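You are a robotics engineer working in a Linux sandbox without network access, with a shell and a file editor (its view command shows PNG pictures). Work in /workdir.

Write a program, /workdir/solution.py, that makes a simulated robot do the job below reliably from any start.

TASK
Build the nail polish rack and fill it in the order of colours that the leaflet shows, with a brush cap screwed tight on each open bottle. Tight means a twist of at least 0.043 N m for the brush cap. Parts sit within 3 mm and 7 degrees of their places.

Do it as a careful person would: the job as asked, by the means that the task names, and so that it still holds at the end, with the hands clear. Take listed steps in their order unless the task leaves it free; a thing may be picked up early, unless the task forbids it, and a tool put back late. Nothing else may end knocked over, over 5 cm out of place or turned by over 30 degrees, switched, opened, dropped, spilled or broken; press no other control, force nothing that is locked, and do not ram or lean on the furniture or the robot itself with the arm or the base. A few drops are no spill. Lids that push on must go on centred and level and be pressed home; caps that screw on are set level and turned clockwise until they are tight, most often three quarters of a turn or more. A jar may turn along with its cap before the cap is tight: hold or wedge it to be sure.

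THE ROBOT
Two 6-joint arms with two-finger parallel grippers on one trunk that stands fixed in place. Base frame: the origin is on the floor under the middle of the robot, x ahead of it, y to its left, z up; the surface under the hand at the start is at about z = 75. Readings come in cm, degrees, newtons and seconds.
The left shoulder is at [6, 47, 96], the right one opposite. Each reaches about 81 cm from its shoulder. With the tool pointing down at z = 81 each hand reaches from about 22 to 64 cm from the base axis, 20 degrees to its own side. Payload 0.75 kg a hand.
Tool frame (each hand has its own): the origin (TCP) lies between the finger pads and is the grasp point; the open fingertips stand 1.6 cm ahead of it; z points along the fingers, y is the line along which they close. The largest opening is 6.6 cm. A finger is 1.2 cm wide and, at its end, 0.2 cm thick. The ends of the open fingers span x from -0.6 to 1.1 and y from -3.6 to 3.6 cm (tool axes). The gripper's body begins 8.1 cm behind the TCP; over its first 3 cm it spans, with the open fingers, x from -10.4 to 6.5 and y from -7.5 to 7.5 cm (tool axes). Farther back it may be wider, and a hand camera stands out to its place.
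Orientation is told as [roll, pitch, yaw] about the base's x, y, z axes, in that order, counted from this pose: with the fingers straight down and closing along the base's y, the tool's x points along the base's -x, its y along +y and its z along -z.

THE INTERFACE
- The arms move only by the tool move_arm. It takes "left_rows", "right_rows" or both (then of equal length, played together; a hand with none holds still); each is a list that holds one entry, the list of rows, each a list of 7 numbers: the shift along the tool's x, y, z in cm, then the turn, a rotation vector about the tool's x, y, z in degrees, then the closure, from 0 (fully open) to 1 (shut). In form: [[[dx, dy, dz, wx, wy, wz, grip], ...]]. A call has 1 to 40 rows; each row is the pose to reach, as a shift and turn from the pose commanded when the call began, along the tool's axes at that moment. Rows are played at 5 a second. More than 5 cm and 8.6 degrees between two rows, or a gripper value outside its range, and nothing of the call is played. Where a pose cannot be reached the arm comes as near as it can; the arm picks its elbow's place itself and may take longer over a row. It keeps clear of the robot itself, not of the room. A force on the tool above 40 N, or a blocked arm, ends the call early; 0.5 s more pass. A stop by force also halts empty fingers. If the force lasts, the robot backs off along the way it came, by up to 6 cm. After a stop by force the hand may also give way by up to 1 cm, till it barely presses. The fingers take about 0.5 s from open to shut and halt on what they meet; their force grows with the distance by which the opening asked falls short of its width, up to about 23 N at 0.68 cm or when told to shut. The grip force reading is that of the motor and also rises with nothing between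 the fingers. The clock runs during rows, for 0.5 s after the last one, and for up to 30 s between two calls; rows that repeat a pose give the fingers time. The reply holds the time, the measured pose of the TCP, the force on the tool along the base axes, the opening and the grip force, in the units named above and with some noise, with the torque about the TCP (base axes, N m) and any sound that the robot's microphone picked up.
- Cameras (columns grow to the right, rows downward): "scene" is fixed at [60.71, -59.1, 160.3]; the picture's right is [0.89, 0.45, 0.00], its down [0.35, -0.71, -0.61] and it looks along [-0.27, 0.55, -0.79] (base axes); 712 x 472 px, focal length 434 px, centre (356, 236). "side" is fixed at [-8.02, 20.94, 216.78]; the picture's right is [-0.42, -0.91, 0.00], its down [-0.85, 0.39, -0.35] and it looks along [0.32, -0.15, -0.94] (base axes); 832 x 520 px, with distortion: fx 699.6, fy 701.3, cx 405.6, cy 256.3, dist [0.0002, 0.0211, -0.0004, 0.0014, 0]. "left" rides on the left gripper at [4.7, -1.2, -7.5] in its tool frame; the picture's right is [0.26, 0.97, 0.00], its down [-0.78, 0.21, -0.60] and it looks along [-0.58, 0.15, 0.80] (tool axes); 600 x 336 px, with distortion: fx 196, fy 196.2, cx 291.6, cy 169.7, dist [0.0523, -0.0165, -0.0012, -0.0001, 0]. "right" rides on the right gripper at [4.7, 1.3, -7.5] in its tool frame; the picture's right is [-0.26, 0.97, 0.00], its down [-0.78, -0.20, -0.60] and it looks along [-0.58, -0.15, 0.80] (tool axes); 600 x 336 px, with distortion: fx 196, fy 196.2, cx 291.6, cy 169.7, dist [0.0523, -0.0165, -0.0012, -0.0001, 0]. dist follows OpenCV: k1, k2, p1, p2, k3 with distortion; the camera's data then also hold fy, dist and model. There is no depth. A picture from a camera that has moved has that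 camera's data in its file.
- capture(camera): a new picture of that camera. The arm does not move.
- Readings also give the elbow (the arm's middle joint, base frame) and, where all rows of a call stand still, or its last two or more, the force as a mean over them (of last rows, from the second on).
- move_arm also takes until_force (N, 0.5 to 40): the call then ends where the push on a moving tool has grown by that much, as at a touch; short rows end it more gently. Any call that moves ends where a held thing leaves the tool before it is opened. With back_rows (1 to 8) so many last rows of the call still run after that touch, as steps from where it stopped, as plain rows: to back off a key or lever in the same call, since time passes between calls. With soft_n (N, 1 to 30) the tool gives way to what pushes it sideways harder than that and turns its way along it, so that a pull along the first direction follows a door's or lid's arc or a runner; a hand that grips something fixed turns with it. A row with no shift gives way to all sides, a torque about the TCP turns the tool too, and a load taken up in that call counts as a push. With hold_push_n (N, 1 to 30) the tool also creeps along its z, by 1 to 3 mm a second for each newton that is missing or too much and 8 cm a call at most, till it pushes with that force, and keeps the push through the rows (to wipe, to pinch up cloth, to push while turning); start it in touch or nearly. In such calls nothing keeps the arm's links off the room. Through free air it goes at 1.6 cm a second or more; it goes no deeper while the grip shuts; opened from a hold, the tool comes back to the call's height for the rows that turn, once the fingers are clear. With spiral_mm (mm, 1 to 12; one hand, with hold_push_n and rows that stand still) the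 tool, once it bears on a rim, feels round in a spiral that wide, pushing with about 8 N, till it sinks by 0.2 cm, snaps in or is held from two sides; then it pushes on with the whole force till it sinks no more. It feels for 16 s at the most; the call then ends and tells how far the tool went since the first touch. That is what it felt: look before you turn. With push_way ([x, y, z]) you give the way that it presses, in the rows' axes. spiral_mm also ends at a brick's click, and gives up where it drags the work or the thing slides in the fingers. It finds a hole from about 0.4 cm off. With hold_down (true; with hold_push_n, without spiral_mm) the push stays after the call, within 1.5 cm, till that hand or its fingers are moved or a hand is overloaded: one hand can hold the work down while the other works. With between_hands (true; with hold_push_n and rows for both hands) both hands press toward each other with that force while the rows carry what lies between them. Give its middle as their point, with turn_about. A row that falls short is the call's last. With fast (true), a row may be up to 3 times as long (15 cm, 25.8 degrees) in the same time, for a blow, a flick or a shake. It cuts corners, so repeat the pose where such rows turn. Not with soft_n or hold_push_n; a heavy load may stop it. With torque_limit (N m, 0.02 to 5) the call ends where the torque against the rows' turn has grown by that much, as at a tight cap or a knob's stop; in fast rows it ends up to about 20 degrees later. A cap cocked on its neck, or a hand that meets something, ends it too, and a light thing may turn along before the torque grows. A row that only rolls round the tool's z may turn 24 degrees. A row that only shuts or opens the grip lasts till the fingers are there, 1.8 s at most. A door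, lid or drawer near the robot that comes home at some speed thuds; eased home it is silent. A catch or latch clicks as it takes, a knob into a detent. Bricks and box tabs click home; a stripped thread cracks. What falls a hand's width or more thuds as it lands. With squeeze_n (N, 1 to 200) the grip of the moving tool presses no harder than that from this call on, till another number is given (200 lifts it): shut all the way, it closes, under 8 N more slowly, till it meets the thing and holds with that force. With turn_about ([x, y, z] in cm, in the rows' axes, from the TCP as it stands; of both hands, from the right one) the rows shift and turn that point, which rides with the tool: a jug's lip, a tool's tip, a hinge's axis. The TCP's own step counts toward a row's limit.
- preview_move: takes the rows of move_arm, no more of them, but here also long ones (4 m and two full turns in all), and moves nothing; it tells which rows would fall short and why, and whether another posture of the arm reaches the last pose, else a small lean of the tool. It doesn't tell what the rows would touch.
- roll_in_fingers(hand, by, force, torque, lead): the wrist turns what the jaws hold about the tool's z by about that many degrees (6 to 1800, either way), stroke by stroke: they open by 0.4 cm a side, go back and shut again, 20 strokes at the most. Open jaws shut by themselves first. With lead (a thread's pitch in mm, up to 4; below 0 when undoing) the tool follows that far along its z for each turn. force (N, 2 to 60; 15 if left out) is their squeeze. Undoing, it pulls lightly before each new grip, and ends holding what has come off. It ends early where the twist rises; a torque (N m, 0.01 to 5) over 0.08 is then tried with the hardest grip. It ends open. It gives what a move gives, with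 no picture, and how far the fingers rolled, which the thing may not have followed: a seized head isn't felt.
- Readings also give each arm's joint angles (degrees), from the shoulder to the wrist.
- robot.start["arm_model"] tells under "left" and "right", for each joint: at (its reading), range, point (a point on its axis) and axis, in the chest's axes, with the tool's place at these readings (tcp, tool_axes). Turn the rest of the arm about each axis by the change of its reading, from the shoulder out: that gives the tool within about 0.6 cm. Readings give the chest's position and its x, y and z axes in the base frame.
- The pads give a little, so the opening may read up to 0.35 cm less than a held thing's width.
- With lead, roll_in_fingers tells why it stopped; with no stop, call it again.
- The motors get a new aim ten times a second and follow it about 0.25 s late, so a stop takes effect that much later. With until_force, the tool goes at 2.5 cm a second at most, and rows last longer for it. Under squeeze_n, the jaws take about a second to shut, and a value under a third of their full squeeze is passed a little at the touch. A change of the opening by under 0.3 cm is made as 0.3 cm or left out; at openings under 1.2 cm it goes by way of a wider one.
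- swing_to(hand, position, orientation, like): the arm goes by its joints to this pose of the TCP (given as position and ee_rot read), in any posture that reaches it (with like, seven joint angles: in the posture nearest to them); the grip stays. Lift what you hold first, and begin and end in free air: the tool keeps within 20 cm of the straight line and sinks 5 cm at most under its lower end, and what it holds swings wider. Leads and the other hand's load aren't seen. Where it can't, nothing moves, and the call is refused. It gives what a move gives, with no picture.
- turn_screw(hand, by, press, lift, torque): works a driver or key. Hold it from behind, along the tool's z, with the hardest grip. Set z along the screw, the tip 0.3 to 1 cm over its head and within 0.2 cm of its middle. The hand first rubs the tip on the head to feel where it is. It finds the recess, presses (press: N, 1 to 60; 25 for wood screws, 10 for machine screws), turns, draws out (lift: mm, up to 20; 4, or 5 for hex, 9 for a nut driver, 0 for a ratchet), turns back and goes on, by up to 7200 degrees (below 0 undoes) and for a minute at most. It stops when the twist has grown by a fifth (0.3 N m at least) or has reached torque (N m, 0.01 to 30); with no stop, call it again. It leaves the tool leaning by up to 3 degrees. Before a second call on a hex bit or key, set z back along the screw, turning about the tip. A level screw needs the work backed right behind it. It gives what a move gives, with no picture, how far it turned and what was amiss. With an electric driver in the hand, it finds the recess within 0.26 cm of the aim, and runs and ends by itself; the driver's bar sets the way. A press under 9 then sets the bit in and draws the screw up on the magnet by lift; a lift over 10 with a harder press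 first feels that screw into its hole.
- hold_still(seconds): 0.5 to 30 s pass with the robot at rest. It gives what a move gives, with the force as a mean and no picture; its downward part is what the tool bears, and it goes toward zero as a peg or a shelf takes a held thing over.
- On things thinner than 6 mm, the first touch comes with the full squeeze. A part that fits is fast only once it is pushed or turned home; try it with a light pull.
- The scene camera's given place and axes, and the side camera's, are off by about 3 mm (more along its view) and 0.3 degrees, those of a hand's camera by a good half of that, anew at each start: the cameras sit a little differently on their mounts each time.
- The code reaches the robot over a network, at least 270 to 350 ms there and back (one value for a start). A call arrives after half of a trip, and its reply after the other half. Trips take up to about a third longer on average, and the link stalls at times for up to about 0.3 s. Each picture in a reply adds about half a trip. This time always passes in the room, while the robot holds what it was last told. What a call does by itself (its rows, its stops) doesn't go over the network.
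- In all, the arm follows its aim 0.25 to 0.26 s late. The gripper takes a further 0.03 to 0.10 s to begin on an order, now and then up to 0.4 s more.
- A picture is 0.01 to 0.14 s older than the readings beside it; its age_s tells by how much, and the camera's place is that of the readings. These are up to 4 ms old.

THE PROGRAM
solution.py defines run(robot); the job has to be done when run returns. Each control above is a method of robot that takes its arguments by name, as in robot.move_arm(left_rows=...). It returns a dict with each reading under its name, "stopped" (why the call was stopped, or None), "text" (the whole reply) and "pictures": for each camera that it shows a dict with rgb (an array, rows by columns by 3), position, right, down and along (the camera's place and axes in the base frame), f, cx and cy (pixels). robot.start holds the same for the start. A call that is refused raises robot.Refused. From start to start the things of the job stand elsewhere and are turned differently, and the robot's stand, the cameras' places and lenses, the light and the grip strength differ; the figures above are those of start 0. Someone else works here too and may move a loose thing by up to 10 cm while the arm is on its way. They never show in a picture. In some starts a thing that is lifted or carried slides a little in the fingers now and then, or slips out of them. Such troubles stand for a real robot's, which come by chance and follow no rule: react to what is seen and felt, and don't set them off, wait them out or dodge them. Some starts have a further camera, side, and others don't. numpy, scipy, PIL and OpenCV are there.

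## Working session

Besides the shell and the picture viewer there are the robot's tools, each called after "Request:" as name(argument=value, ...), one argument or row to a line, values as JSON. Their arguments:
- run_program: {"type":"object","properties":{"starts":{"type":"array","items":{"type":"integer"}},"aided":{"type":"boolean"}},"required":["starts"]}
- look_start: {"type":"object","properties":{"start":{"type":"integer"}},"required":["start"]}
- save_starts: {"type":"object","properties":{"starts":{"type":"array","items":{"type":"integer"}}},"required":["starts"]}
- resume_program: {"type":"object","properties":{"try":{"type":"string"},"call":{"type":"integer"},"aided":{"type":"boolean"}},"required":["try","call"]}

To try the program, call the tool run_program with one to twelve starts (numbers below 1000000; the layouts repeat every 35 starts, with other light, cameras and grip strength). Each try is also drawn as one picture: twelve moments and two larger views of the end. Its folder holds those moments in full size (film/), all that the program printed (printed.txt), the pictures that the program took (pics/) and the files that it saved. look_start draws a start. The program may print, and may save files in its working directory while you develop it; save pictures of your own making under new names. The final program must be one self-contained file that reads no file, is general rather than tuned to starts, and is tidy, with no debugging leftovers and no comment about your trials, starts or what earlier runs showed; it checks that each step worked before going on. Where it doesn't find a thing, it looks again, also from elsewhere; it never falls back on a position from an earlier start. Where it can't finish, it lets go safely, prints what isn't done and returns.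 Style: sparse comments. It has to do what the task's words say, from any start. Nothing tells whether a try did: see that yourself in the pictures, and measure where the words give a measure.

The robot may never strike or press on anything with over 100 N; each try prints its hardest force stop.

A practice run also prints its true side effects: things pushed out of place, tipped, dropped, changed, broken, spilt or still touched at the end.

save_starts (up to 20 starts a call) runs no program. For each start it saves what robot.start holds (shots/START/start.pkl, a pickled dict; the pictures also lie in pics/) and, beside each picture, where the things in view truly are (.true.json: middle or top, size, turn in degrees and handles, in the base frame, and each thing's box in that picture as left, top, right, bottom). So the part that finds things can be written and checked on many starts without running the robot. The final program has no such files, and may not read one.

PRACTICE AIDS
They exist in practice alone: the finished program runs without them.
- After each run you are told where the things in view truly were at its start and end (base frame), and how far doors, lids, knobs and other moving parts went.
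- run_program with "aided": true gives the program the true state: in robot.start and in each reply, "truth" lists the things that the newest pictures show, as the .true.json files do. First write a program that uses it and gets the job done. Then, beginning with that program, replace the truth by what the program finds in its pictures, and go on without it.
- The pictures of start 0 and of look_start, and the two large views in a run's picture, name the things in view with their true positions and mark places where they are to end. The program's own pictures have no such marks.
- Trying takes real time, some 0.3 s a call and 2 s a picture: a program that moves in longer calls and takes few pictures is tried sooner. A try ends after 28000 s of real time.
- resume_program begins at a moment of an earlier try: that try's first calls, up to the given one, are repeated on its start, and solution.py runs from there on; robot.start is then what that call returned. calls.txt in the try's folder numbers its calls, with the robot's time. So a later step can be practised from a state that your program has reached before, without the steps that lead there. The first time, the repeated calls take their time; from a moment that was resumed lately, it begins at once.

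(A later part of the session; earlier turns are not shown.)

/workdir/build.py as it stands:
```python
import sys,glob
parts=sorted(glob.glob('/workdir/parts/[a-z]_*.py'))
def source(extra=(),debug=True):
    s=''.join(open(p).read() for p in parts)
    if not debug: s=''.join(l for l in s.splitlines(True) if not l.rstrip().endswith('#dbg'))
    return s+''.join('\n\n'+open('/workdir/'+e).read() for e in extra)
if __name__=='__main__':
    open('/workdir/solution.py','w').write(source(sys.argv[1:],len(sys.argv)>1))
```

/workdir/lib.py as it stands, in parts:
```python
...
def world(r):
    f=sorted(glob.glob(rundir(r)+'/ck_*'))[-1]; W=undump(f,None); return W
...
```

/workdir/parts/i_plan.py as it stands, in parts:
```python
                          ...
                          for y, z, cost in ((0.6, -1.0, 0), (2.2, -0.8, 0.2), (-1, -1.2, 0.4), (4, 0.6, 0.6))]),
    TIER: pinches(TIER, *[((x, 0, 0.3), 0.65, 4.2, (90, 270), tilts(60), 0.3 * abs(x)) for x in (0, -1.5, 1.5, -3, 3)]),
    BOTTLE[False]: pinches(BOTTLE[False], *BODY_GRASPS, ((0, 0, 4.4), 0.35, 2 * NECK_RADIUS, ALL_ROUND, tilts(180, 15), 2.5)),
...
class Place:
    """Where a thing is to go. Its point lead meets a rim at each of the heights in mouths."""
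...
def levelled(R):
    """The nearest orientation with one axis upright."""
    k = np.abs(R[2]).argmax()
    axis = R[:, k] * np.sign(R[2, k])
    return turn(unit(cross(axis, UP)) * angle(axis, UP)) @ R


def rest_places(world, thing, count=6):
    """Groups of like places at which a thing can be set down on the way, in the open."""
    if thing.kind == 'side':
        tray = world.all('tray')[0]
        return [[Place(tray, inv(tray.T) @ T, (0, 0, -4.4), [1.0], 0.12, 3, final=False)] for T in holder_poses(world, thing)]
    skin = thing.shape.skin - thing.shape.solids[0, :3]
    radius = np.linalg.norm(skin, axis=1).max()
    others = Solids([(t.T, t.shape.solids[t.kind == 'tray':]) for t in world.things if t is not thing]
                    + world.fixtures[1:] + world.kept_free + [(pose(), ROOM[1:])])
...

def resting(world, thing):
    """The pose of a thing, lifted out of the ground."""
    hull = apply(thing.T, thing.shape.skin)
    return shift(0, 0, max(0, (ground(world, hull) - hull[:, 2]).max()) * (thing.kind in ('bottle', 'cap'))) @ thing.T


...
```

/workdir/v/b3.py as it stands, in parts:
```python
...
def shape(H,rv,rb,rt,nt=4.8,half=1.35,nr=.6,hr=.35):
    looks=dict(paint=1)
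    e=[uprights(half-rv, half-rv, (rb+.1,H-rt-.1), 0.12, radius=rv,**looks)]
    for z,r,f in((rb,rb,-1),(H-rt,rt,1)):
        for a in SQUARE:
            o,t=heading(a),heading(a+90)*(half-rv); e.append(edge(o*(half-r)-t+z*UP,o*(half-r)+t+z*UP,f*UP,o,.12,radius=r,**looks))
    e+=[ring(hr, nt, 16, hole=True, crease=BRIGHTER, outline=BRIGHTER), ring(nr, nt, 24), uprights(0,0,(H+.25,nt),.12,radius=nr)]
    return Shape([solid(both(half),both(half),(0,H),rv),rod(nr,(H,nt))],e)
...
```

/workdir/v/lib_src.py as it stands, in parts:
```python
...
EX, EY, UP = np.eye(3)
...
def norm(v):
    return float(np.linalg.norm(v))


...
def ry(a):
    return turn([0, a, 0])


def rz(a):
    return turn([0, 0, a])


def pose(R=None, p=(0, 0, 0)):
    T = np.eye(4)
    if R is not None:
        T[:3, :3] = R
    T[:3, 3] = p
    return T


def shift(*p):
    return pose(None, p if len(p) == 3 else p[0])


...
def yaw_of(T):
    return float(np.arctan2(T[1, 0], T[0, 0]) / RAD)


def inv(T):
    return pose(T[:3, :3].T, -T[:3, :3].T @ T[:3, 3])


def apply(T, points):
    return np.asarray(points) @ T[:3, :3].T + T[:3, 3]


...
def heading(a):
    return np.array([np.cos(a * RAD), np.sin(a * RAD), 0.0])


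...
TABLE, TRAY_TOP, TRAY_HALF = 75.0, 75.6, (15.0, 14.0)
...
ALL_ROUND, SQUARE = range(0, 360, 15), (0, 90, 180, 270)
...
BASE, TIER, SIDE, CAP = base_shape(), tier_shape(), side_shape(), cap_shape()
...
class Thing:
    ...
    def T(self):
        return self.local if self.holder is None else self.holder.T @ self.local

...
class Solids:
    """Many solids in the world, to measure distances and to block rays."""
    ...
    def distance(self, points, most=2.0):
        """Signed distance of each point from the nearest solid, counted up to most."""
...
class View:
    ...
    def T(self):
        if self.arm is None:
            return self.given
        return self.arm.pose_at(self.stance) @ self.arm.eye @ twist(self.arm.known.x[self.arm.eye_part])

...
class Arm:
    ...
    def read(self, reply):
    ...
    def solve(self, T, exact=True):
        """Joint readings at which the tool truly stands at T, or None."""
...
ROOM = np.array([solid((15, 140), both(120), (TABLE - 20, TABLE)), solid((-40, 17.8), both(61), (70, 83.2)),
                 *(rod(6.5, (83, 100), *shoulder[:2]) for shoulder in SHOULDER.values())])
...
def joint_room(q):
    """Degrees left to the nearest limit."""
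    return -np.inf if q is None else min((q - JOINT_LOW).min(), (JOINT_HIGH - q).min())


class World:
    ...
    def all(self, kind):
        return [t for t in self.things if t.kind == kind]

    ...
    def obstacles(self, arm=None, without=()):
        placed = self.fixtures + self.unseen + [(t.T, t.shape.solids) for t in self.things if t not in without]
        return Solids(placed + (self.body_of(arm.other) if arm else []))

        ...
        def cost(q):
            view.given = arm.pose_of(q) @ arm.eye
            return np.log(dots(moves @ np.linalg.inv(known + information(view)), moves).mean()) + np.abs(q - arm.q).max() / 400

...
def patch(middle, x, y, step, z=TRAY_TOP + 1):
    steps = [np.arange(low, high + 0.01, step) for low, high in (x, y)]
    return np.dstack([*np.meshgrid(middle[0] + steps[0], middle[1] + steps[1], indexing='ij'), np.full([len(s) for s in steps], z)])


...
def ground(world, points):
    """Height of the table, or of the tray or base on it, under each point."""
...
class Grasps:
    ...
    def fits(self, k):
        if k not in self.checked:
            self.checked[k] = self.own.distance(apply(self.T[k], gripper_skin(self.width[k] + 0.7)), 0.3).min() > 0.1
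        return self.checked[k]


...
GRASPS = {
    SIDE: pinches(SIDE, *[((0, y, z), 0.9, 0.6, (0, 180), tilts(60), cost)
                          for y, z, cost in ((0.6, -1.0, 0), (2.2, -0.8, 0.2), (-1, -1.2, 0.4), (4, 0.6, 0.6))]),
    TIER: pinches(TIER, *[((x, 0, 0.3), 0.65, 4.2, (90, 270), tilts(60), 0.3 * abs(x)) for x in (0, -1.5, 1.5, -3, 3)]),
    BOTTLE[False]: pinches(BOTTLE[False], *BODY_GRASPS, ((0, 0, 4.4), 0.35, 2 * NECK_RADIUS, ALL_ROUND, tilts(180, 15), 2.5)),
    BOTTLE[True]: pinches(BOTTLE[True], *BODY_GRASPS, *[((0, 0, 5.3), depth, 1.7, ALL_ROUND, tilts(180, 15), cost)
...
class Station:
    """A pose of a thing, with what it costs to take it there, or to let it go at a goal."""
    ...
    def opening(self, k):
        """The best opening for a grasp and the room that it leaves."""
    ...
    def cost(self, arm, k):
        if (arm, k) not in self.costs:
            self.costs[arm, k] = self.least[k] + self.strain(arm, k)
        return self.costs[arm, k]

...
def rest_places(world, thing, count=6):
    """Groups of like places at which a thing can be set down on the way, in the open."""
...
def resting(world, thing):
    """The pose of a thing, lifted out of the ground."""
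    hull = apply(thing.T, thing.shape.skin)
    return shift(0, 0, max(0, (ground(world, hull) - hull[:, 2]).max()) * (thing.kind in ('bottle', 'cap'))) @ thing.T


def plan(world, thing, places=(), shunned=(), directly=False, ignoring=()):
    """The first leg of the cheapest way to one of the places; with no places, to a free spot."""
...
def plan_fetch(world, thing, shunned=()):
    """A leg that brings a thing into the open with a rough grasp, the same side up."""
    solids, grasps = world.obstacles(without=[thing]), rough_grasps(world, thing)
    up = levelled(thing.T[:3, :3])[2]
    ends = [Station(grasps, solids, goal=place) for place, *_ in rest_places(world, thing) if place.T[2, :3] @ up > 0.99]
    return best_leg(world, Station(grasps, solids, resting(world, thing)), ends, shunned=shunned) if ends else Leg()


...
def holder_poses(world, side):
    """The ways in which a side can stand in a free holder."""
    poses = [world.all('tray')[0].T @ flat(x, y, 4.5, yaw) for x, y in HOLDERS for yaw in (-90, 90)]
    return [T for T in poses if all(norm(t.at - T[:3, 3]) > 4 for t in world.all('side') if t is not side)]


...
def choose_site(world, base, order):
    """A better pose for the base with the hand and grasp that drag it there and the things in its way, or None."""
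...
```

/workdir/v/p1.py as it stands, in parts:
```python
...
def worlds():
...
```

```bash
cd /workdir && cat v/p1.py lib.py py; cat v/sh.py; ./lg 040_start15 'LEG|END|TROUBLE|site|dragged|stroke|FAIL|Failed|stopped' 170 | head -90
```

```text
# offline: plan the whole job on surveyed worlds, teleporting things
from lib import *
import lib
out=[]
def lg(*a):
    if a[0] in('site','TROUBLE'): out.append(' '.join('%.1f'%x if isinstance(x,float) else str(x) for x in a))
lib.log=lg; lib.checkpoint=lambda *a:None
def worlds():
    for n in range(35):
        if len(sys.argv)>1 and str(n) not in sys.argv[1:]: continue
        if os.path.exists('v/w%d.pkl'%n):
            W=undump('v/w%d.pkl'%n,None); tr=W.all('tray'); W.middle=(tr[0].at+tr[1].at)/2
        elif glob.glob('runs/039_start%d'%n): W=undump(sorted(glob.glob('runs/039_start%d/ck_*'%n))[-1],None)
        else: continue
        W.unseen=[(shift(W.middle),CLUTTER)]; W.kept_free=[]; W.fixtures=[(pose(),ROOM)]
        W.arms['left'].other,W.arms['right'].other=W.arms['right'],W.arms['left']
        for t in W.things: t.place=None; t.identified=True
        yield n,W
def carry(self,t,leg):
    g=leg.end.goal; k=leg.k
    out.append('%s%s%s:%.1f'%(t.colour[:3] if t.colour else t.kind[:4],'' if g.final else '!' if leg.start.grasps.rough else '~',leg.arm.name[0].upper(),leg.cost)+('(%.0f/%.0f r%.2f/%.2f)'%(angle(leg.start.tools[k][:3,2],-UP),angle(leg.end.tools[k][:3,2],-UP),leg.start.opening(k)[0],leg.end.opening(k)[0]) if leg.cost>3.6 else ''))
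    t.put(g.local,np.ones(6)*.1,g.holder) if g.final else t.put(g.T,np.ones(6)*.1); t.place=g if g.final else None
Job.carry=carry
lib.drag=lambda W,b,a,g,T:b.put(T,np.ones(6)*.1)
def screw(W,cap,b):
    h=Twister(W,cap,b); out.append('[%.0f]'%min(joint_room(h.joints(r,g)*(1,1,1,1,1,0)) for r in(-150,0,90) for g in (0,3.7))); cap.put(shift(0,0,CAP_SEAT),np.ones(6)*.1,b)
lib.screw=screw
Job.persist=lambda s,f,*a:f(*a)
if __name__=='__main__':
  for n,W in worlds():
    t0=time.time(); out.clear(); J=Job.__new__(Job); J.world=W; J.order=W.order; J.shunned=[]; J.tight=set()
    try: J.place_base(); J.build()
    except Failed as e: out.append('FAILED '+str(e))
    print(n,'%.0fs'%(time.time()-t0),' '.join(out).replace('array','').replace('  ',' '),flush=True)
import build,pickle,sys,glob,json,os,time
exec(compile(build.source(),'/workdir/v/lib_src.py','exec')); open('/workdir/v/lib_src.py','w').write(build.source())
from mont import mont
from dev import load,truth
np.set_printoptions(precision=2,suppress=True,linewidth=190)
def log(*a): pass
class Stub:
    def __init__(s,start): s.start=start
def dot(im,uv,col,k=1,r=.6):
    for u in uv:
        if np.abs(u).max()<3000: cv2.circle(im,(int(((u[0]+.5)*k-.5)*16),int(((u[1]+.5)*k-.5)*16)),int(r*16),col,-1,cv2.LINE_AA,4)
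def big(v,k=1,g=.75):
    im=np.clip(255*(v.rgb[...,::-1]/255.)**g,0,255).astype(np.uint8)
    return cv2.resize(im,None,fx=k,fy=k,interpolation=cv2.INTER_CUBIC) if k!=1 else im
def views(path):
    x,P,st,L=pickle.load(open(path,'rb')); out=[]
    for tag,h,p,T,j in L:
        v=View(p); v.given=T; v.tag=tag; v.h=h; out.append(v)
    return st,out
def ortho(v,T,xr,yr,res,g=.7):
    """picture of the plane z=0 of frame T; x right, y up"""
    X,Y=np.meshgrid(np.arange(xr[0],xr[1],1/res),np.arange(yr[1],yr[0],-1/res)); uv=v.project(apply(T,np.dstack([X,Y,0*X]))).astype(np.float32)
    return cv2.remap(big(v,1,g),uv,None,cv2.INTER_CUBIC)
def grid(im,xr,yr,res,step=1):
    for x in np.arange(np.ceil(xr[0]),xr[1],step):
        cv2.putText(im,'%d'%x,(int((x-xr[0])*res)-4,im.shape[0]-3),0,.35,(0,255,255),1)
        for y in np.arange(np.ceil(yr[0]),yr[1],step): cv2.circle(im,(int(round((x-xr[0])*res)),int(round((yr[1]-y)*res))),1,(0,0,255),-1)
    for y in np.arange(np.ceil(yr[0]),yr[1],step): cv2.putText(im,'%d'%y,(1,int((yr[1]-y)*res)+4),0,.35,(0,255,255),1)
    return im
import io,traceback
_log=log
exec(open('/workdir/src/harness.py').read()); log=_log
def rundir(r): return sorted(glob.glob('/workdir/runs/%s*'%r))[0]
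def ck(r,n):
    return undump('%s/ck_%04d.pkl'%(rundir(r),n),None)
def picture(r,name):
    f='%s/pics/%s'%(rundir(r),name); p=json.load(open(f+'.json')); p=p.get('camera',p) if isinstance(p.get('camera'),dict) else p
    p['rgb']=cv2.imread(f+'.png')[...,::-1]; return p
def pic(W,r,name,width=None):
    p=picture(r,name); h=name.split('_')[1]
    if h not in W.arms: return View(p)
    a=W.arms[h]; a.joints=inverse(shift(-SHOULDER[h])@View(p).given@inv(a.eye))
    if width is not None: a.width=width
    return View(p,a)
def crop(v,at,half,k,marks=(),g=.6):
    uv=v.project(np.array([at]))[0]; im=big(v,k,g)
    for pts,col in marks: dot(im,pts,col,k,1)
    x,y=(np.clip(uv,0,(v.width,v.height))*k).astype(int); h=half; im=cv2.copyMakeBorder(im,h,h,h,h,0)
    return im[y:y+2*h,x:x+2*h]
def outline(v,shape,T,blockers=None):
    s=Sight(v,shape.edges,inv(v.T)@T,blockers or Solids([(T,shape.solids)]))
    return s.lay(np.zeros(6))[0] if s.count else np.zeros((0,2))
def sheet(ims,cols,path='/workdir/v/a.png'):
    h=max(i.shape[0] for i in ims); w=max(i.shape[1] for i in ims)
    ims=[cv2.copyMakeBorder(i,0,h-i.shape[0],0,w-i.shape[1],0) for i in ims]; ims+=[0*ims[0]]*(-len(ims)%cols)
    cv2.imwrite(path,np.vstack([np.hstack(ims[k:k+cols]) for k in range(0,len(ims),cols)]))
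def world(r):
    f=sorted(glob.glob(rundir(r)+'/ck_*'))[-1]; W=undump(f,None); return W
def surveyed(run='038'):
    for d in sorted(glob.glob('/workdir/runs/%s_*'%run),key=lambda d:int(d.split('start')[1])):
        W=undump(sorted(glob.glob(d+'/ck_*'))[-1],None); W.number=int(d.split('start')[1]); yield W
def shots_of(r):
    """call number -> picture path"""
    d=rundir(r); caps=[int(l.split()[0]) for l in open(d+'/calls.txt') if 'capture' in l]
    pics=sorted((int(os.path.basename(f).split('_')[0]),f) for f in glob.glob(d+'/pics/*.png')); pics=[f for k,f in pics if k>0]
    return dict(zip(caps[::-1],pics[::-1]))
#!/bin/bash
cd /workdir; PYTHONPATH=/workdir:$PYTHONPATH python3 "$@"
# ./py v/sh.py RUN from to [cols scale [x0 x1 y0 y1]]
from lib import *
S=shots_of(sys.argv[1]); a,b=int(sys.argv[2]),int(sys.argv[3]); cols=int(sys.argv[4]) if len(sys.argv)>4 else 3; k=float(sys.argv[5]) if len(sys.argv)>5 else .8
box=[int(x) for x in sys.argv[6:10]]
ims=[]
for n in sorted(S):
    if a<=n<=b:
        im=cv2.imread(S[n]); im=im[box[2]:box[3],box[0]:box[1]] if box else im
        im=np.uint8(255*(im/255.)**.7); im=cv2.resize(im,None,fx=k,fy=k,interpolation=cv2.INTER_AREA if k<1 else cv2.INTER_CUBIC); cv2.putText(im,'%d %s'%(n,os.path.basename(S[n]).split('_')[1][0]),(3,14),0,.5,(0,255,255),1); ims.append(im)
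sheet(ims,cols); print(len(ims))
site 122.68 3.11 (array([34.57, 1.21]), 80.0, 'right', [])
TROUBLE the base is not between the fingers
site 122.41 3.11 (array([34.57, 1.21]), 80.0, 'right', [])
dragged [.33 .38 -.02] -3.37
== ck 116 dragged t=266 cpu=21
site .14 .14 None
LEG side left .09 .09 True w .60 tilts 7.33 7.50 [.6 2.4 .6 1.8]
END side [-. -.03 .03] .40 TRUE [.01 .01 .05] tilt .0
LEG side left .00 .00 True w .60 tilts .19 .03 [.6 2.4 .6 1.8]
END side [. -.02 .02] .27 TRUE [-.01 -.09 .05] tilt .0
LEG tier left .04 .04 True w 4.20 tilts .28 .03 [.37 6. .6 5.4 ]
END tier [.02 -.35 .08] .53 unseen
LEG tier left .01 .01 True w 4.20 tilts .57 .04 [.37 6. .6 5.4 ]
END tier [.01 .09 -.04] .34 TRUE [-.05 .11 .05] tilt .0
LEG tier left .10 .10 True w 4.20 tilts 4.20 7.48 [.32 5.4 .6 5.4 ]
END tier [.11 -.08 . ] .42 TRUE [.08 -.06 .05] tilt .0
LEG brown bottle right .58 .58 True w 2.70 tilts 21.93 22.91 [.6 4.5 .43 3.9 ]
END brown bottle [-.17 -.01 -.19] 1.06 TRUE [-.08 -.07 .05] tilt .0
LEG pink bottle right .35 .35 True w 2.70 tilts 15.15 15.24 [.6 4.5 .35 3.4 ]
END pink bottle [.07 -.03 -.01] .65 TRUE [-.02 -.16 .05] tilt .0
LEG purple bottle right .30 .30 True w 2.70 tilts 14.55 14.84 [.6 4.5 .43 3.9 ]
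END purple bottle [-.05 -.05 .01] .67 TRUE [-.05 -.04 .05] tilt .0
LEG blue bottle right .19 .19 True w 2.70 tilts 7.01 7.72 [.6 4.5 .51 3.9 ]
END blue bottle [-.04 -.09 .04] .72 TRUE [-.11 -.11 . ] tilt .0
LEG teal bottle left 2.58 2.58 True w 1.20 tilts 16.17 .22 [.6 3. .6 2.4]
TROUBLE the teal bottle is not between the fingers
LEG teal bottle left 2.58 2.58 True w 1.20 tilts 16.15 .22 [.6 3. .6 2.4]
END teal bottle [-.04 .05 -.17] .69 TRUE [-.15 .11 .05] tilt .0
LEG green bottle right .10 .10 True w 2.70 tilts .43 .18 [.6 4.5 .42 3.9 ]
END green bottle [.01 -.03 -.06] 1.32 TRUE [-.18 .02 . ] tilt .0
LEG yellow bottle right .46 .46 True w 2.70 tilts 7.24 12.65 [.6 4.5 .5 3.9]
TROUBLE the yellow bottle does not go in
LEG yellow bottle right .46 .46 True w 2.70 tilts 7.42 12.62 [.6 4.5 .5 3.9]
TROUBLE the yellow bottle does not go in
LEG yellow bottle right .46 .46 True w 2.70 tilts 6.71 12.64 [.6 4.5 .5 3.9]
TROUBLE the yellow bottle does not go in
LEG yellow bottle right .47 .47 True w 2.70 tilts 7.53 12.67 [.6 4.5 .5 3.9]
TROUBLE the yellow bottle does not go in
LEG yellow bottle right .46 .46 True w 2.70 tilts 6.26 12.69 [.6 4.5 .5 3.9]
END yellow bottle [-.08 -.07 .01] 1.18 TRUE [-.34 -.14 -1.6 ] tilt .0
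LEG orange bottle right .88 .88 True w 1.70 tilts .21 10.04 [.6 3.5 .6 2.9]
END orange bottle [-.04 -.08 -.01] .77 TRUE [-.07 .37 -1.6 ] tilt .0
LEG red bottle right .86 .86 True w 1.70 tilts .69 10.04 [.6 3.5 .42 2.9 ]
END red bottle [.4 -.1 -.17] .49 TRUE [.89 .59 -1.4 ] tilt 8.0
LEG cap right 2.84 2.84 True w 1.70 tilts 52.00 37.39 [.18 2.9 .6 2.9 ]
END cap [-.06 -.08 .33] 5.47 unseen
stroke teal bottle False .96 .49 [-.01 .05 4.34] .97
== ck 1025 stroke t=2028 cpu=60
stroke teal bottle False .49 .01 [.03 -.03 3.87] 1.36
== ck 1034 stroke t=2063 cpu=60
 #1039 stopped: stopped in row 16 (left hand): the torque grew by the amount asked; the commanded pose is now the measured one
 #1040 stopped: stopped in row 12 (left hand): the torque grew by the amount asked; the commanded pose is now the measured one
 #1041 stopped: stopped in row 3 (left hand): the torque grew by the amount asked; the commanded pose is now the measured one
stroke teal bottle True .01 -.09 [.03 .01 3.75] .92
== ck 1045 stroke t=2088 cpu=60
LEG cap right 2.97 2.97 True w 1.70 tilts 39.17 51.50 [.26 3.5 .6 2.9 ]
END cap [-.19 -.1 .1 ] 1.48 unseen
stroke brown bottle False .69 .23 [-.04 .08 4.03] 2.36
== ck 1091 stroke t=2204 cpu=62
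stroke brown bottle False .23 -.12 [-.02 .02 3.68] .13
== ck 1100 stroke t=2238 cpu=62
 #1104 stopped: stopped in row 14 (left hand): the torque grew by the amount asked; the commanded pose is now the measured one
 #1105 stopped: stopped in row 3 (left hand): the torque grew by the amount asked; the commanded pose is now the measured one
 #1106 stopped: stopped in row 4 (left hand): the torque grew by the amount asked; the commanded pose is now the measured one
stroke brown bottle True .00 -.09 [.05 -.02 3.7 ] .99
== ck 1110 stroke t=2259 cpu=63
LEG cap right 3.90 3.90 True w 1.70 tilts 46.05 44.91 [.18 2.9 .4 2.9 ]
END cap [.12 -.03 .04] .96 unseen
stroke pink bottle False .72 .41 [-.03 .03 4.14] 1.05
== ck 1155 stroke t=2364 cpu=65
stroke pink bottle False .41 .11 [-.04 .02 3.84] .88
== ck 1164 stroke t=2401 cpu=65
 #1168 stopped: stopped in row 14 (left hand): the torque grew by the amount asked; the commanded pose is now the measured one
 #1169 stopped: stopped in row 10 (left hand): the torque grew by the amount asked; the commanded pose is now the measured one
 #1170 stopped: stopped in row 4 (left hand): the torque grew by the amount asked; the commanded pose is now the measured one
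stroke pink bottle True .11 -.05 [-. -.01 3.68] 1.12
== ck 1174 stroke t=2423 cpu=65
LEG cap right 4.19 4.19 True w 1.70 tilts 46.36 44.46 [.21 3.5 .4 2.9 ]
END cap [.25 -.1 .22] .82 unseen
TROUBLE the cap is not between the fingers
```

View /workdir/runs/040_start19/film.png

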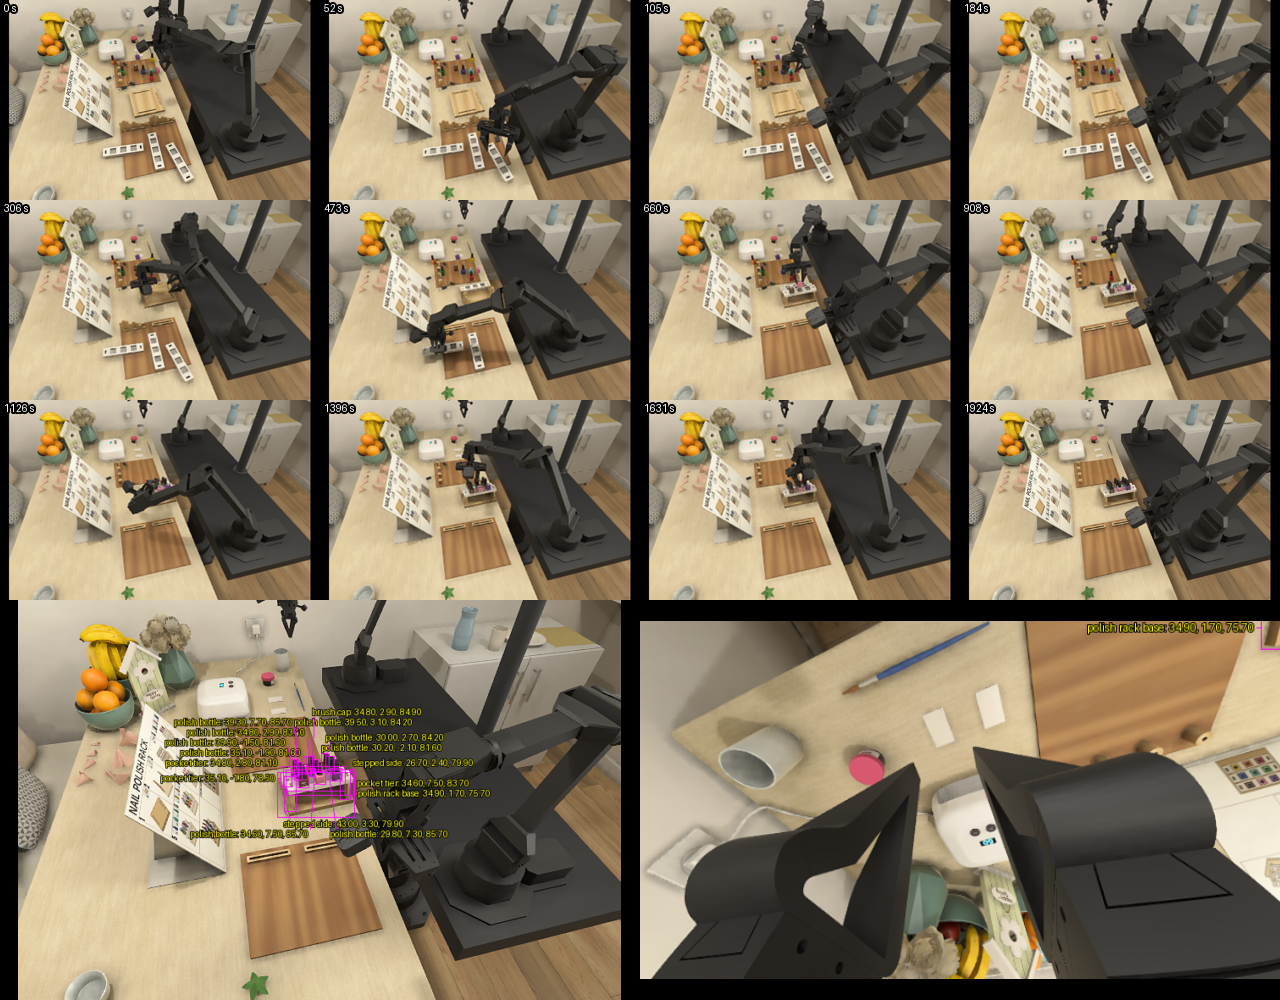

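```bash
cd /workdir && cat v/p2.py; cat > v/p4.py <<'EOF'
# why can a blocker not be set aside
from p1 import *
for n,W in worlds():
    base=W.all('base')[0]; site=choose_site(W,base,W.order)
    if not site: continue
    way,arm,grasp,blocking=site
    W.kept_free=[(T,BASE.solids+(0,0,0,2,2,0,0)) for T in way]
    print(n,'base',base.at,yaw_of(base.T),'->',way[-1][:2,3],yaw_of(way[-1]))
    for t in blocking:
        solids=W.obstacles(without=[t]); g=GRASPS[t.shape]; st=Station(g,solids,resting(W,t))
        ks=np.flatnonzero(np.isfinite(st.least))
        ok={a.name:[k for k in ks if np.isfinite(st.cost(a,k))] for a in W.arms.values()}
        G=rest_places(W,t)
        print('  ',t,t.middle,'axis',t.T[:3,2],t.T[2,:3],'cands',len(ks),{a:len(v) for a,v in ok.items()},'rest',len(G),np.unique(np.round([apply(x[0].T,x[0].lead)[:2] for x in G],0),axis=0).tolist(), 'leg',plan(W,t).total,'fetch',plan_fetch(W,t).total)
        print('     ',[ (round(st.opening(k)[0],2), round(joint_room(W.arms['right'].solve(st.tools[k])),0), g.fits(k)) for k in ks[np.argsort((st.least+g.cost)[ks])][:10]])
EOF
./py v/p4.py 12 14 26 22 2>&1 | sed 's/np.float64//g; s/np\.//g'
```

```text
from lib import *
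import importlib.util
spec=importlib.util.spec_from_file_location('p1','v/p1.py'); p1=importlib.util.module_from_spec(spec); spec.loader.exec_module(p1)
for n,W in p1.worlds():
    for t in W.things:
        if t.kind in GRASPED:
            straighten(t)
            S=W.obstacles(without=[t]+(W.all('bottle') if t.kind=='cap' else [])); st=Station(GRASPS[t.shape],S,resting(W,t))
            ks=np.flatnonzero(st.least<np.inf); ks=ks[np.argsort(st.least[ks])]; best=np.inf
            for k in ks:
                if st.least[k]>best or best<2: break
                best=min(best,*[st.cost(a,k) for a in W.arms.values()])
            if best>2:
                D=[norm((t.middle-s)[:2]) for s in SHOULDER.values()]; s=list(SHOULDER.values())[np.argmin(D)]
                free=max([st.opening(k)[0] for k in ks[:250] if st.grasps.fits(k)],default=-9)
                B=W.all('bottle') if t.kind=='cap' else []; keep=W.things; W.things=[x for x in keep if x not in B]; t0=time.time(); L=plan_fetch(W,t); W.things=keep
                R=L.start.tools[L.k][:3,:3] if L.arm else np.eye(3)
                print(n,'fetch %.1f %.0fs skew %.0f roll %.0f tilt %.0f w %.1f'%(L.cost,time.time()-t0,90-angle(R[:,1],t.T[:3,2]),90-angle(R[:,1],UP),angle(R[:,2],-UP),L.start.grasps.width[L.k] if L.arm else 0),str(t),t.middle,'tilt %.0f'%angle(t.T[:3,2],UP),'D %.0f'%min(D),'axis %.0f'%angle(t.T[:3,2]*(1,1,0),(s-t.middle)*(1,1,0)),'cost %.1f room %.2f'%(best,free),flush=True)
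12 base [36.11  0.88 75.76] 118.99129108124178 -> [30.49  1.08] 78.9912910812418
   orange bottle [ 40.21 -13.08  76.25] axis [0.46 0.89 0.02] [-1.    0.01  0.02] cands 338 {'left': 1, 'right': 88} rest 60 [[50.0, 12.0], [50.0, 13.0]] leg 13.474607410857626 fetch 4.897622041072316
      [(0.15, (8.0), True_), (0.15, (25.0), True_), (0.15, (6.0), True_), ((0.19), (21.0), True_), ((0.08), (12.0), True_), ((0.14), (29.0), True_), ((0.19), (5.0), True_), (0.35, (15.0), True_), ((0.09), (19.0), True_), ((0.03), (20.0), True_)]
14 base [50.08  2.   75.76] -101.81391853016967 -> [35.28  0.31] 178.18608146983036
   red bottle [ 47.65 -14.11  76.15] axis [0.31 0.95 0.02] [-1.   -0.    0.02] cands 338 {'left': 0, 'right': 83} rest 0 [] leg inf fetch inf
      [((0.6), (16.0), True_), ((0.6), (17.0), True_), ((0.56), (11.0), True_), ((0.56), (13.0), True_), ((0.54), (21.0), True_), ((0.55), (21.0), True_), ((0.52), (4.0), True_), ((0.5), (6.0), True_), ((0.49), (24.0), True_), ((0.03), (24.0), True_)]
22 base [44.27 -1.49 75.76] -3.9280173329103065 -> [32.42 -0.78] -3.9280173329103056
   red bottle [ 42.25 -13.84  76.31] axis [-0.83  0.55 -0.05] [-1.    0.01 -0.05] cands 328 {'left': 0, 'right': 34} rest 61 [[42.0, -24.0], [43.0, -30.0], [43.0, -21.0], [48.0, 33.0], [49.0, 38.0], [49.0, 39.0]] leg 3.6878885880181045 fetch 1.034028576884394
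      [(0.15, (23.0), True_), (0.15, (23.0), True_), (0.15, (22.0), True_), (0.15, (22.0), True_), ((0.17), (24.0), True_), ((-0.06), (24.0), True_), (0.15, (20.0), True_), (0.15, (21.0), True_), ((-0.2), (24.0), True_), ((-0.35), (23.0), True_)]
26 base [47.9  -9.14 75.76] -100.59283437219008 -> [ 37.95 -11.31] -90.59283437219018
   orange bottle [ 41.99 -23.34  76.51] axis [0.15 0.99 0.08] [-1.    0.02  0.08] cands 328 {'left': 0, 'right': 15} rest 59 [[40.0, -36.0], [40.0, -33.0], [40.0, -32.0], [41.0, -36.0], [43.0, -30.0]] leg 4.473079965960359 fetch 0.7519176557784
      [((-0.36), (31.0), True_), ((-0.43), (31.0), True_), ((-0.25), (34.0), True_), ((-0.38), (33.0), True_), ((-0.46), (27.0), True_), ((-0.4), (27.0), True_), ((-0.13), (31.0), True_), ((-0.26), (31.0), True_), ((-0.48), (24.0), True_), ((-0.45), (23.0), True_)]
   blue bottle [ 46.44 -22.59  76.9 ] axis [-0.58  0.74  0.34] [-0.94  0.01  0.34] cands 348 {'left': 0, 'right': 105} rest 62 [[40.0, -36.0], [40.0, -35.0], [40.0, -33.0], [40.0, -32.0], [41.0, -36.0], [43.0, -32.0]] leg 3.648604288287767 fetch 0.22847356782990708
      [(0.15, (26.0), True_), (0.15, (27.0), True_), ((0.21), (26.0), True_), (0.15, (26.0), True_), ((0.09), (26.0), True_), ((-0.02), (26.0), True_), ((0.29), (24.0), True_), ((0.22), (25.0), True_), ((-0.08), (26.0), True_), ((-0.22), (26.0), True_)]
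```

```bash
cd /workdir && cp -r parts parts_040 && python3 - <<'EOF'
import re
p='parts/i_plan.py'; s=open(p).read()
a=s.index('def rest_places'); b=s.index('def resting')
s=s[:a]+'''def rest_places(world, thing, count=7):
    """Groups of like places at which a thing can be set down on the way, in the open."""
    if thing.kind == 'side':
        tray = world.all('tray')[0]
        return [[Place(tray, inv(tray.T) @ T, (0, 0, -4.4), [1.0], 0.12, 3, final=False)] for T in holder_poses(world, thing)]
    middle = thing.shape.solids[0, :3]
    skin = thing.shape.skin - middle
    others = Solids([(t.T, t.shape.solids[t.kind == 'tray':]) for t in world.things if t is not thing]
                    + world.fixtures[1:] + world.kept_free + [(pose(), ROOM[1:])])
    spots = patch(world.middle, (-14, 12), (-42, 42), 1.0, TABLE + 1).reshape(-1, 3)
    level = np.ptp(ground(world, spots[:, None] + 2.4 * np.array([heading(a) for a in ALL_ROUND])), axis=1) == 0
    worth = others.distance(spots, np.linalg.norm(skin, axis=1).max() + 4)
    worth = np.where((worth > 2.8) & level, worth, -np.inf) - 0.04 * np.linalg.norm(spots - world.all('base')[0].at, axis=1)
    upright = [[rz(a + b) for b in SQUARE] for a in (0, 30, 60)] * (thing.kind == 'bottle')
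    lying = [[rz(a) @ levelled(thing.T[:3, :3])] for a in range(0, 360, 45)]
    if thing.kind != 'tier' and abs(thing.T[2, 2]) > 0.7:
        lying = [] if upright else [[rz(a) @ ry(90) @ rz(b) for b in ALL_ROUND] for a in range(0, 360, 90)]
    groups = []
    for _ in range(count):
        if worth.max() > -np.inf:
            spot = spots[worth.argmax()]
            far = np.linalg.norm(spots - spot, axis=1)
            worth -= np.where(far < 4, np.inf, np.maximum(0, 1 - far / 14) * 6)
            for group in upright + lying:
                hull = skin @ group[0].T + spot
                lift = UP * (ground(world, hull) - hull[:, 2]).max()
                if np.ptp(ground(world, hull)) == 0 and hull[:, 0].min() > world.edge + 2 and others.distance(hull + lift).min() > 0.9:
                    groups.append([Place(None, pose(R, spot + lift) @ shift(-middle), middle, slack=0.8, final=False) for R in group])
    return groups


'''+s[b:]
s=s.replace("for x in (0, -1.5, 1.5, -3, 3)]),","for x in (0, -1.5, 1.5, -3, 3, -4.8, 4.8)]),")
open(p,'w').write(s)
EOF
(./py v/p1.py 0 1 2 3 4 5 6 7 8 9 10 11 > v/o1.txt 2>&1 &) ; ./py v/p1.py 12 13 14 15 16 17 18 19 20 21 22 26 > v/o2.txt 2>&1; sleep 20; cat v/o1.txt v/o2.txt | cut -c1-700
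```

```text
0 17s site 259.8 4.6 (([35.91, 4.41]), 80.0, 'left', ['cap']) cap!R:6.7(17/16 r-0.05/0.04) site 259.8 3.8 (([35.91, 4.41]), 80.0, 'left', []) site 0.9 0.9 None sideL:0.1 sideL:0.0 tierL:0.0 tierL:0.0 tierL:0.0 broR:0.9 pinR:0.7 purR:0.6 bluR:0.3 teaR:2.4 greR:0.2 yelR:0.2 oraR:0.8 red~R:0.9 redR:2.7 capR:2.8 [30] capR:2.8 [29] capR:5.5(33/60 r0.03/0.60) [37] cap~R:4.4(15/15 r0.13/0.14) capR:2.8 [44]
1 36s site 1.9 1.7 (([31.12, 0.97]), -20.0, 'right', ['teal bottle']) tea~R:0.0 site 1.9 0.9 (([31.12, 0.97]), -20.0, 'right', []) site -0.8 -0.8 None sideL:0.1 sideL:0.0 tierL:0.0 tierL:0.0 tierL:0.0 broR:0.1 pinR:0.1 purR:0.1 bluR:1.0 teaR:5.9(33/60 r0.35/0.60) gre~R:0.0 greR:1.9 yelR:1.0 oraR:0.8 redR:0.8 capR:3.3 [28] cap~R:0.6 capR:2.9 [43] cap~R:1.9 capR:3.0 [36] cap~R:4.7(20/21 r0.05/-0.00) capR:2.9 [34]
2 21s site 256.2 3.1 (([29.85, -0.43]), -9.999999999999915, 'right', ['cap']) cap~R:3.4 site 256.2 2.3 (([29.85, -0.43]), -9.999999999999915, 'right', []) site 0.3 0.3 None sideL:0.4 sideL:0.0 tierL:0.0 tierL:0.0 tierL:0.0 purR:0.2 pinR:0.1 broR:0.1 greR:0.2 teaR:2.3 bluR:0.1 red~R:1.5 redR:3.2 oraR:0.8 yelR:0.8 capR:3.2 [24] capR:3.4 [26] capR:4.9(29/60 r0.04/0.60) [17] capR:5.7(41/53 r-0.09/0.60) [32]
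3 19s site 266.2 4.2 (([35.8 , 1.31]), 90.0, 'left', ['red bottle']) red~R:0.4 site 266.2 3.4 (([35.8 , 1.31]), 90.0, 'left', []) site 0.4 0.4 None sideL:0.2 sideL:0.0 tierL:0.1 tierL:0.0 tierL:0.0 bro~R:0.2 broR:2.0 pinR:0.3 purR:0.3 bluR:0.3 teaR:1.8 greR:0.1 yelR:0.1 oraR:0.8 redR:2.3 capR:4.2(48/45 r0.23/0.60) [24] capR:4.7(31/60 r0.12/0.60) [23] capR:3.4 [33] cap~R:0.6 capR:2.9 [39]
4 30s site 4.6 4.0 (([35.11, -5.65]), 0.0, 'right', []) site 2.6 2.6 None sideR:1.6 sideL:0.0 tierL:0.3 tierL:0.1 tierL:0.1 broR:0.1 pinR:0.1 purR:0.1 bluR:0.1 teaR:2.3 greR:0.1 yel~R:3.7(14/15 r-0.13/0.37) yel~R:2.0 yelR:0.1 oraR:0.8 redR:0.8 capR:3.0 [31] capR:5.7(41/53 r-0.10/0.60) [30] cap~R:1.7 capR:2.9 [38] cap~R:2.9 capR:2.9 [45]
5 29s site 51.6 1.9 (([29.86, -1.38]), -10.0, 'right', []) site 0.3 0.3 None sideL:0.8 sideL:0.0 tierL:0.0 tierL:0.0 tierL:0.0 purR:0.4 pin~R:0.0 pinR:2.0 broR:0.1 greR:0.1 teaR:2.3 bluR:0.1 redR:0.1 ora~R:6.1(35/33 r-0.12/0.35) ora~R:1.3 oraR:0.8 yelR:0.8 capR:3.5 [27] capR:4.5(32/60 r0.17/0.60) [23] capR:5.9(34/60 r-0.07/0.60) [21] cap~R:3.9(21/23 r0.01/0.14) capR:2.9 [34]
6 19s site 280.9 9.0 (([40.73, -4.58]), -79.99999999999999, 'right', []) site 6.3 5.5 (([39.73, -1.58]), -10.0, 'right', []) site 4.1 4.1 None sideL:2.2 sideL:0.4 tierL:0.1 tierL:0.4 tierL:1.1 purR:0.1 pinR:0.1 bro~R:0.0 broR:1.8 greR:0.2 teaR:2.3 bluR:0.1 redR:1.2 oraR:1.0 yelR:0.9 capR:2.9 [11] capR:4.4(31/60 r-0.03/0.60) [14] cap~R:4.7(15/15 r0.13/0.12) capR:2.9 [28] cap!R:5.4(24/24 r0.01/0.01) cap~R:0.6 capR:2.9 [33]
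7 12s site 113.7 1.8 (([30.7 , 3.75]), -20.00000000000003, 'right', []) site -0.2 -0.2 None sideL:0.1 sideL:0.0 tierL:0.0 tierL:0.0 tierL:0.0 pur~R:0.7 purR:2.7 pinR:2.0 broR:0.1 greR:1.0 teaR:1.8 bluR:0.1 redR:1.0 oraR:0.8 yel~R:0.3 yelR:3.2 capR:3.0 [30] capR:3.1 [30] capR:3.3 [20] capR:5.9(39/53 r-0.12/0.60) [26]
8 31s site 5.5 4.2 (([30.4 , -7.25]), 9.999999999999943, 'right', []) site 2.8 2.8 None sideR:1.5 sideL:0.0 tierL:0.1 tierL:0.1 tierL:0.4 purR:0.1 pinR:0.1 broR:0.1 greR:0.1 teaR:3.2 bluR:0.1 redR:0.1 oraR:0.8 yelR:0.8 capR:4.7(53/38 r0.04/0.60) [35] capR:4.7(32/60 r0.18/0.60) [18] capR:4.8(30/60 r0.11/0.60) [31] cap~R:0.6 capR:2.9 [38]
9 15s site 282.0 6.0 (([39.96, 3.99]), 70.0, 'left', []) site 3.4 3.4 None sideL:0.3 sideL:0.1 tierL:0.1 tierL:0.0 tierL:1.9 broR:1.7 pinR:1.0 purR:0.6 bluR:0.8 teaR:1.4 greR:0.3 yelR:0.3 oraR:1.0 redR:2.0 capR:3.2 [21] capR:5.2(31/60 r0.18/0.60) [17] cap~R:3.3 capR:2.8 [30] cap!R:3.5 capR:2.9 [37]
10 18s site 56.8 2.5 (([31.61, -0.98]), 80.0, 'left', []) site -0.5 -0.5 None sideL:0.2 sideL:0.0 tierL:0.1 tierL:0.0 tierL:0.0 broR:0.2 pinR:0.2 pur~R:1.2 purR:4.7(37/53 r0.06/0.35) bluR:0.1 teaR:1.6 greR:0.1 yelR:0.1 oraR:0.8 red~R:2.1 redR:3.0 capR:3.0 [23] capR:3.2 [23] cap~R:0.6 capR:2.9 [32] cap!R:2.7 capR:3.0 [38]
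12 31s site 3.4 2.1 (([30.49, 1.08]), -40.0, 'right', ['orange bottle']) ora~R:0.2 site 3.4 1.3 (([30.49, 1.08]), -40.0, 'right', []) site -0.7 -0.7 None sideL:0.1 sideL:0.0 tierL:0.0 tierL:0.0 tierL:0.0 broR:0.1 pinR:0.1 purR:0.1 bluR:0.2 teaR:1.9 greR:0.1 yelR:1.0 oraR:4.5(33/60 r0.31/0.53) redR:0.8 capR:3.0 [29] cap~R:0.9 capR:2.9 [43] cap~R:2.1 capR:3.0 [36] cap!R:3.6 capR:3.0 [37]
13 17s site 451.7 10.3 (([40.83, 5.36]), 90.0, 'left', []) site 7.1 4.1 (([40.83, 4.36]), 90.0, 'left', []) site 1.4 1.4 None sideL:0.1 sideL:0.0 tierL:0.1 tierL:0.0 tierL:0.2 broR:0.9 pinR:0.4 purR:0.1 bluR:1.7 teaR:2.7 gre~R:0.1 greR:3.1 yelR:2.4 oraR:1.4 redR:1.0 capR:2.9 [22] capR:4.5(31/60 r0.12/0.60) [38] cap~R:8.6(23/21 r-0.13/-0.12) capR:2.8 [33] FAILED the cap cannot be taken
14 39s site 381.7 4.6 (([35.28, 0.31]), -80.0, 'right', ['red bottle']) red~R:0.0 site 381.7 3.8 (([35.28, 0.31]), -80.0, 'right', []) site 0.7 0.7 None sideL:0.4 sideL:0.0 tierL:0.0 tierL:0.0 tierL:0.3 purR:0.1 pinR:0.4 broR:0.1 greR:0.1 teaR:2.3 bluR:0.1 red~R:1.3 redR:1.0 oraR:1.0 yelR:0.8 cap~R:0.7 capR:2.9 [20] cap~R:1.4 capR:2.9 [23] cap!R:3.7(12/11 r0.26/0.33) capR:3.0 [31] cap!R:3.8(12/12 r0.16/-0.05) capR:3.0 [36]
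15 6s site 123.8 3.1 (([34.91, 1.05]), 80.0, 'right', []) site 0.1 0.1 None sideL:0.1 sideL:0.0 tierL:0.1 tierL:0.0 tierL:0.1 broR:0.6 pinR:0.3 purR:0.2 bluR:0.2 teaR:2.5 greR:0.1 yelR:0.1 oraR:0.8 redR:0.8 capR:2.9 [24] capR:3.2 [26] capR:4.2(39/53 r0.15/0.60) [34] capR:4.3(46/45 r0.19/0.60) [39]
16 24s site 379.9 7.9 (([38.84, -0.96]), -89.99999999999999, 'right', []) site 4.7 4.7 None sideL:0.9 sideL:0.1 tierL:0.0 tierL:0.2 tierL:1.3 purR:0.1 pinR:0.1 broR:0.1 greR:0.2 teaR:2.3 bluR:0.3 redR:1.1 oraR:1.0 yel~R:1.4 yelR:3.2 capR:2.8 [17] capR:5.8(32/60 r0.19/0.60) [15] capR:6.9(34/60 r-0.10/0.60) [29] cap~R:3.0 capR:2.9 [35]
17 6s site 267.8 4.8 (([36.04, 4.47]), 80.0, 'left', ['orange bottle']) ora~R:0.0 site 267.8 4.0 (([36.04, 4.47]), 80.0, 'left', []) site 1.1 1.1 None sideL:0.1 sideL:0.0 tierL:0.0 tierL:0.0 tierL:0.3 broR:1.0 pinR:0.9 purR:0.7 bluR:0.4 teaR:2.6 greR:7.0(37/53 r-0.07/0.35) yelR:0.2 oraR:2.4 redR:0.8 capR:2.9 [28] capR:2.9 [27] capR:3.0 [36] capR:3.8(46/45 r0.21/0.60) [43]
18 28s site 12.1 3.8 (([33.75, 6.31]), -9.999999999999943, 'left', ['teal bottle', 'pink bottle']) tea~R:0.0 site 12.1 3.0 (([33.75, 6.31]), -9.999999999999943, 'left', ['pink bottle']) pin~R:0.0 site 12.1 2.2 (([33.75, 6.31]), -9.999999999999943, 'left', []) site 0.5 0.5 None sideL:0.0 sideL:0.0 tierL:0.0 tierL:0.0 tierL:0.4 broR:0.6 pin~R:1.8 pinL:6.2(33/60 r0.35/0.60) purR:0.1 bluR:1.6 tea~R:0.0 teaR:5.1(45/45 r0.39/0.12) greR:0.1 yelR:1.9 oraR:1.0 redR:0.8 capR:2.9 [34] capR:5.2(31/60 r-0.11/0.60) [48] cap~L:2.4 capL:2.9 [41] cap!R:6.3(27/29 r0.02/-0.04) capR:3.0 [34]
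19 22s site 124.9 3.2 (([34.96, 1.54]), 90.0, 'left', []) site 0.1 0.1 None sideL:0.1 sideL:0.0 tierL:0.1 tierL:0.0 tierL:0.0 broR:0.6 pinR:0.3 purR:0.2 bluR:0.3 teaR:1.5 greR:0.1 yelR:0.1 oraR:0.8 redR:0.8 capR:3.8(31/60 r0.13/0.60) [25] capR:4.7(32/60 r0.15/0.60) [29] cap~R:0.6 capR:2.8 [35] cap~R:1.1 capR:2.8 [39]
20 15s site 129.0 3.9 (([34.87, 0.33]), 90.0, 'left', ['cap']) cap~R:1.0 site 129.0 3.1 (([34.87, 0.33]), 90.0, 'left', []) site -0.0 -0.0 None sideL:0.1 sideL:0.1 tierL:0.1 tierL:0.0 tierL:0.0 broR:0.6 pinR:0.3 purR:0.2 bluR:0.2 teaR:1.4 greR:0.1 yel~R:0.0 yelR:2.0 ora~R:0.1 oraR:2.0 redR:0.8 capR:3.0 [23] capR:3.9(31/60 r0.12/0.60) [26] cap~R:1.4 capR:2.9 [33] cap~R:1.5 capR:2.9 [38]
21 9s site 54.7 2.5 (([30.64, 2.98]), -20.0, 'left', ['green bottle']) gre~R:0.1 site 54.7 1.7 (([30.64, 2.98]), -20.0, 'left', []) site -0.1 -0.1 None sideL:0.1 sideL:0.0 tierL:0.0 tierL:0.0 tierL:0.0 purR:0.3 pinR:0.3 broR:0.1 gre~R:0.6 greL:2.4 teaR:2.0 bluR:0.1 redR:0.4 oraR:0.8 yelR:0.8 capR:2.4 [29] capR:3.0 [33] capR:3.0 [23] cap~R:3.3 capL:3.1 [22]
22 26s site 161.2 1.9 (([32.42, -0.78]), 0.0, 'left', ['red bottle']) red~R:0.2 site 161.2 1.1 (([32.42, -0.78]), 0.0, 'left', []) site -0.5 -0.5 None sideL:0.1 sideL:0.0 tierL:0.0 tierL:0.0 tierL:0.0 broR:0.2 pinR:0.2 purR:0.5 bluR:0.1 teaR:1.5 gre~R:0.0 greR:2.3 yelR:0.1 oraR:0.8 redR:2.1 capR:3.7(31/60 r0.15/0.60) [24] cap~R:1.6 capR:3.1 [28] cap~R:0.6 capR:3.0 [34] cap~R:4.3(35/38 r0.08/0.07) capR:3.0 [39]
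26 8s site 146.7 11.2 (([ 37.95, -11.31]), 9.999999999999886, 'right', ['orange bottle', 'blue bottle']) ora~R:1.0 site 146.7 10.4 (([ 37.95, -11.31]), 9.999999999999886, 'right', ['blue bottle']) blu~R:0.8 site 146.7 9.6 (([ 37.95, -11.31]), 9.999999999999886, 'right', []) site 7.9 7.9 None side~L:0.0 side~L:0.0 side~L:0.0 side~L:0.0 side~L:0.0 side~L:0.0 side~L:0.0 side~L:0.0 FAILED no way was found to put the side in its place
```

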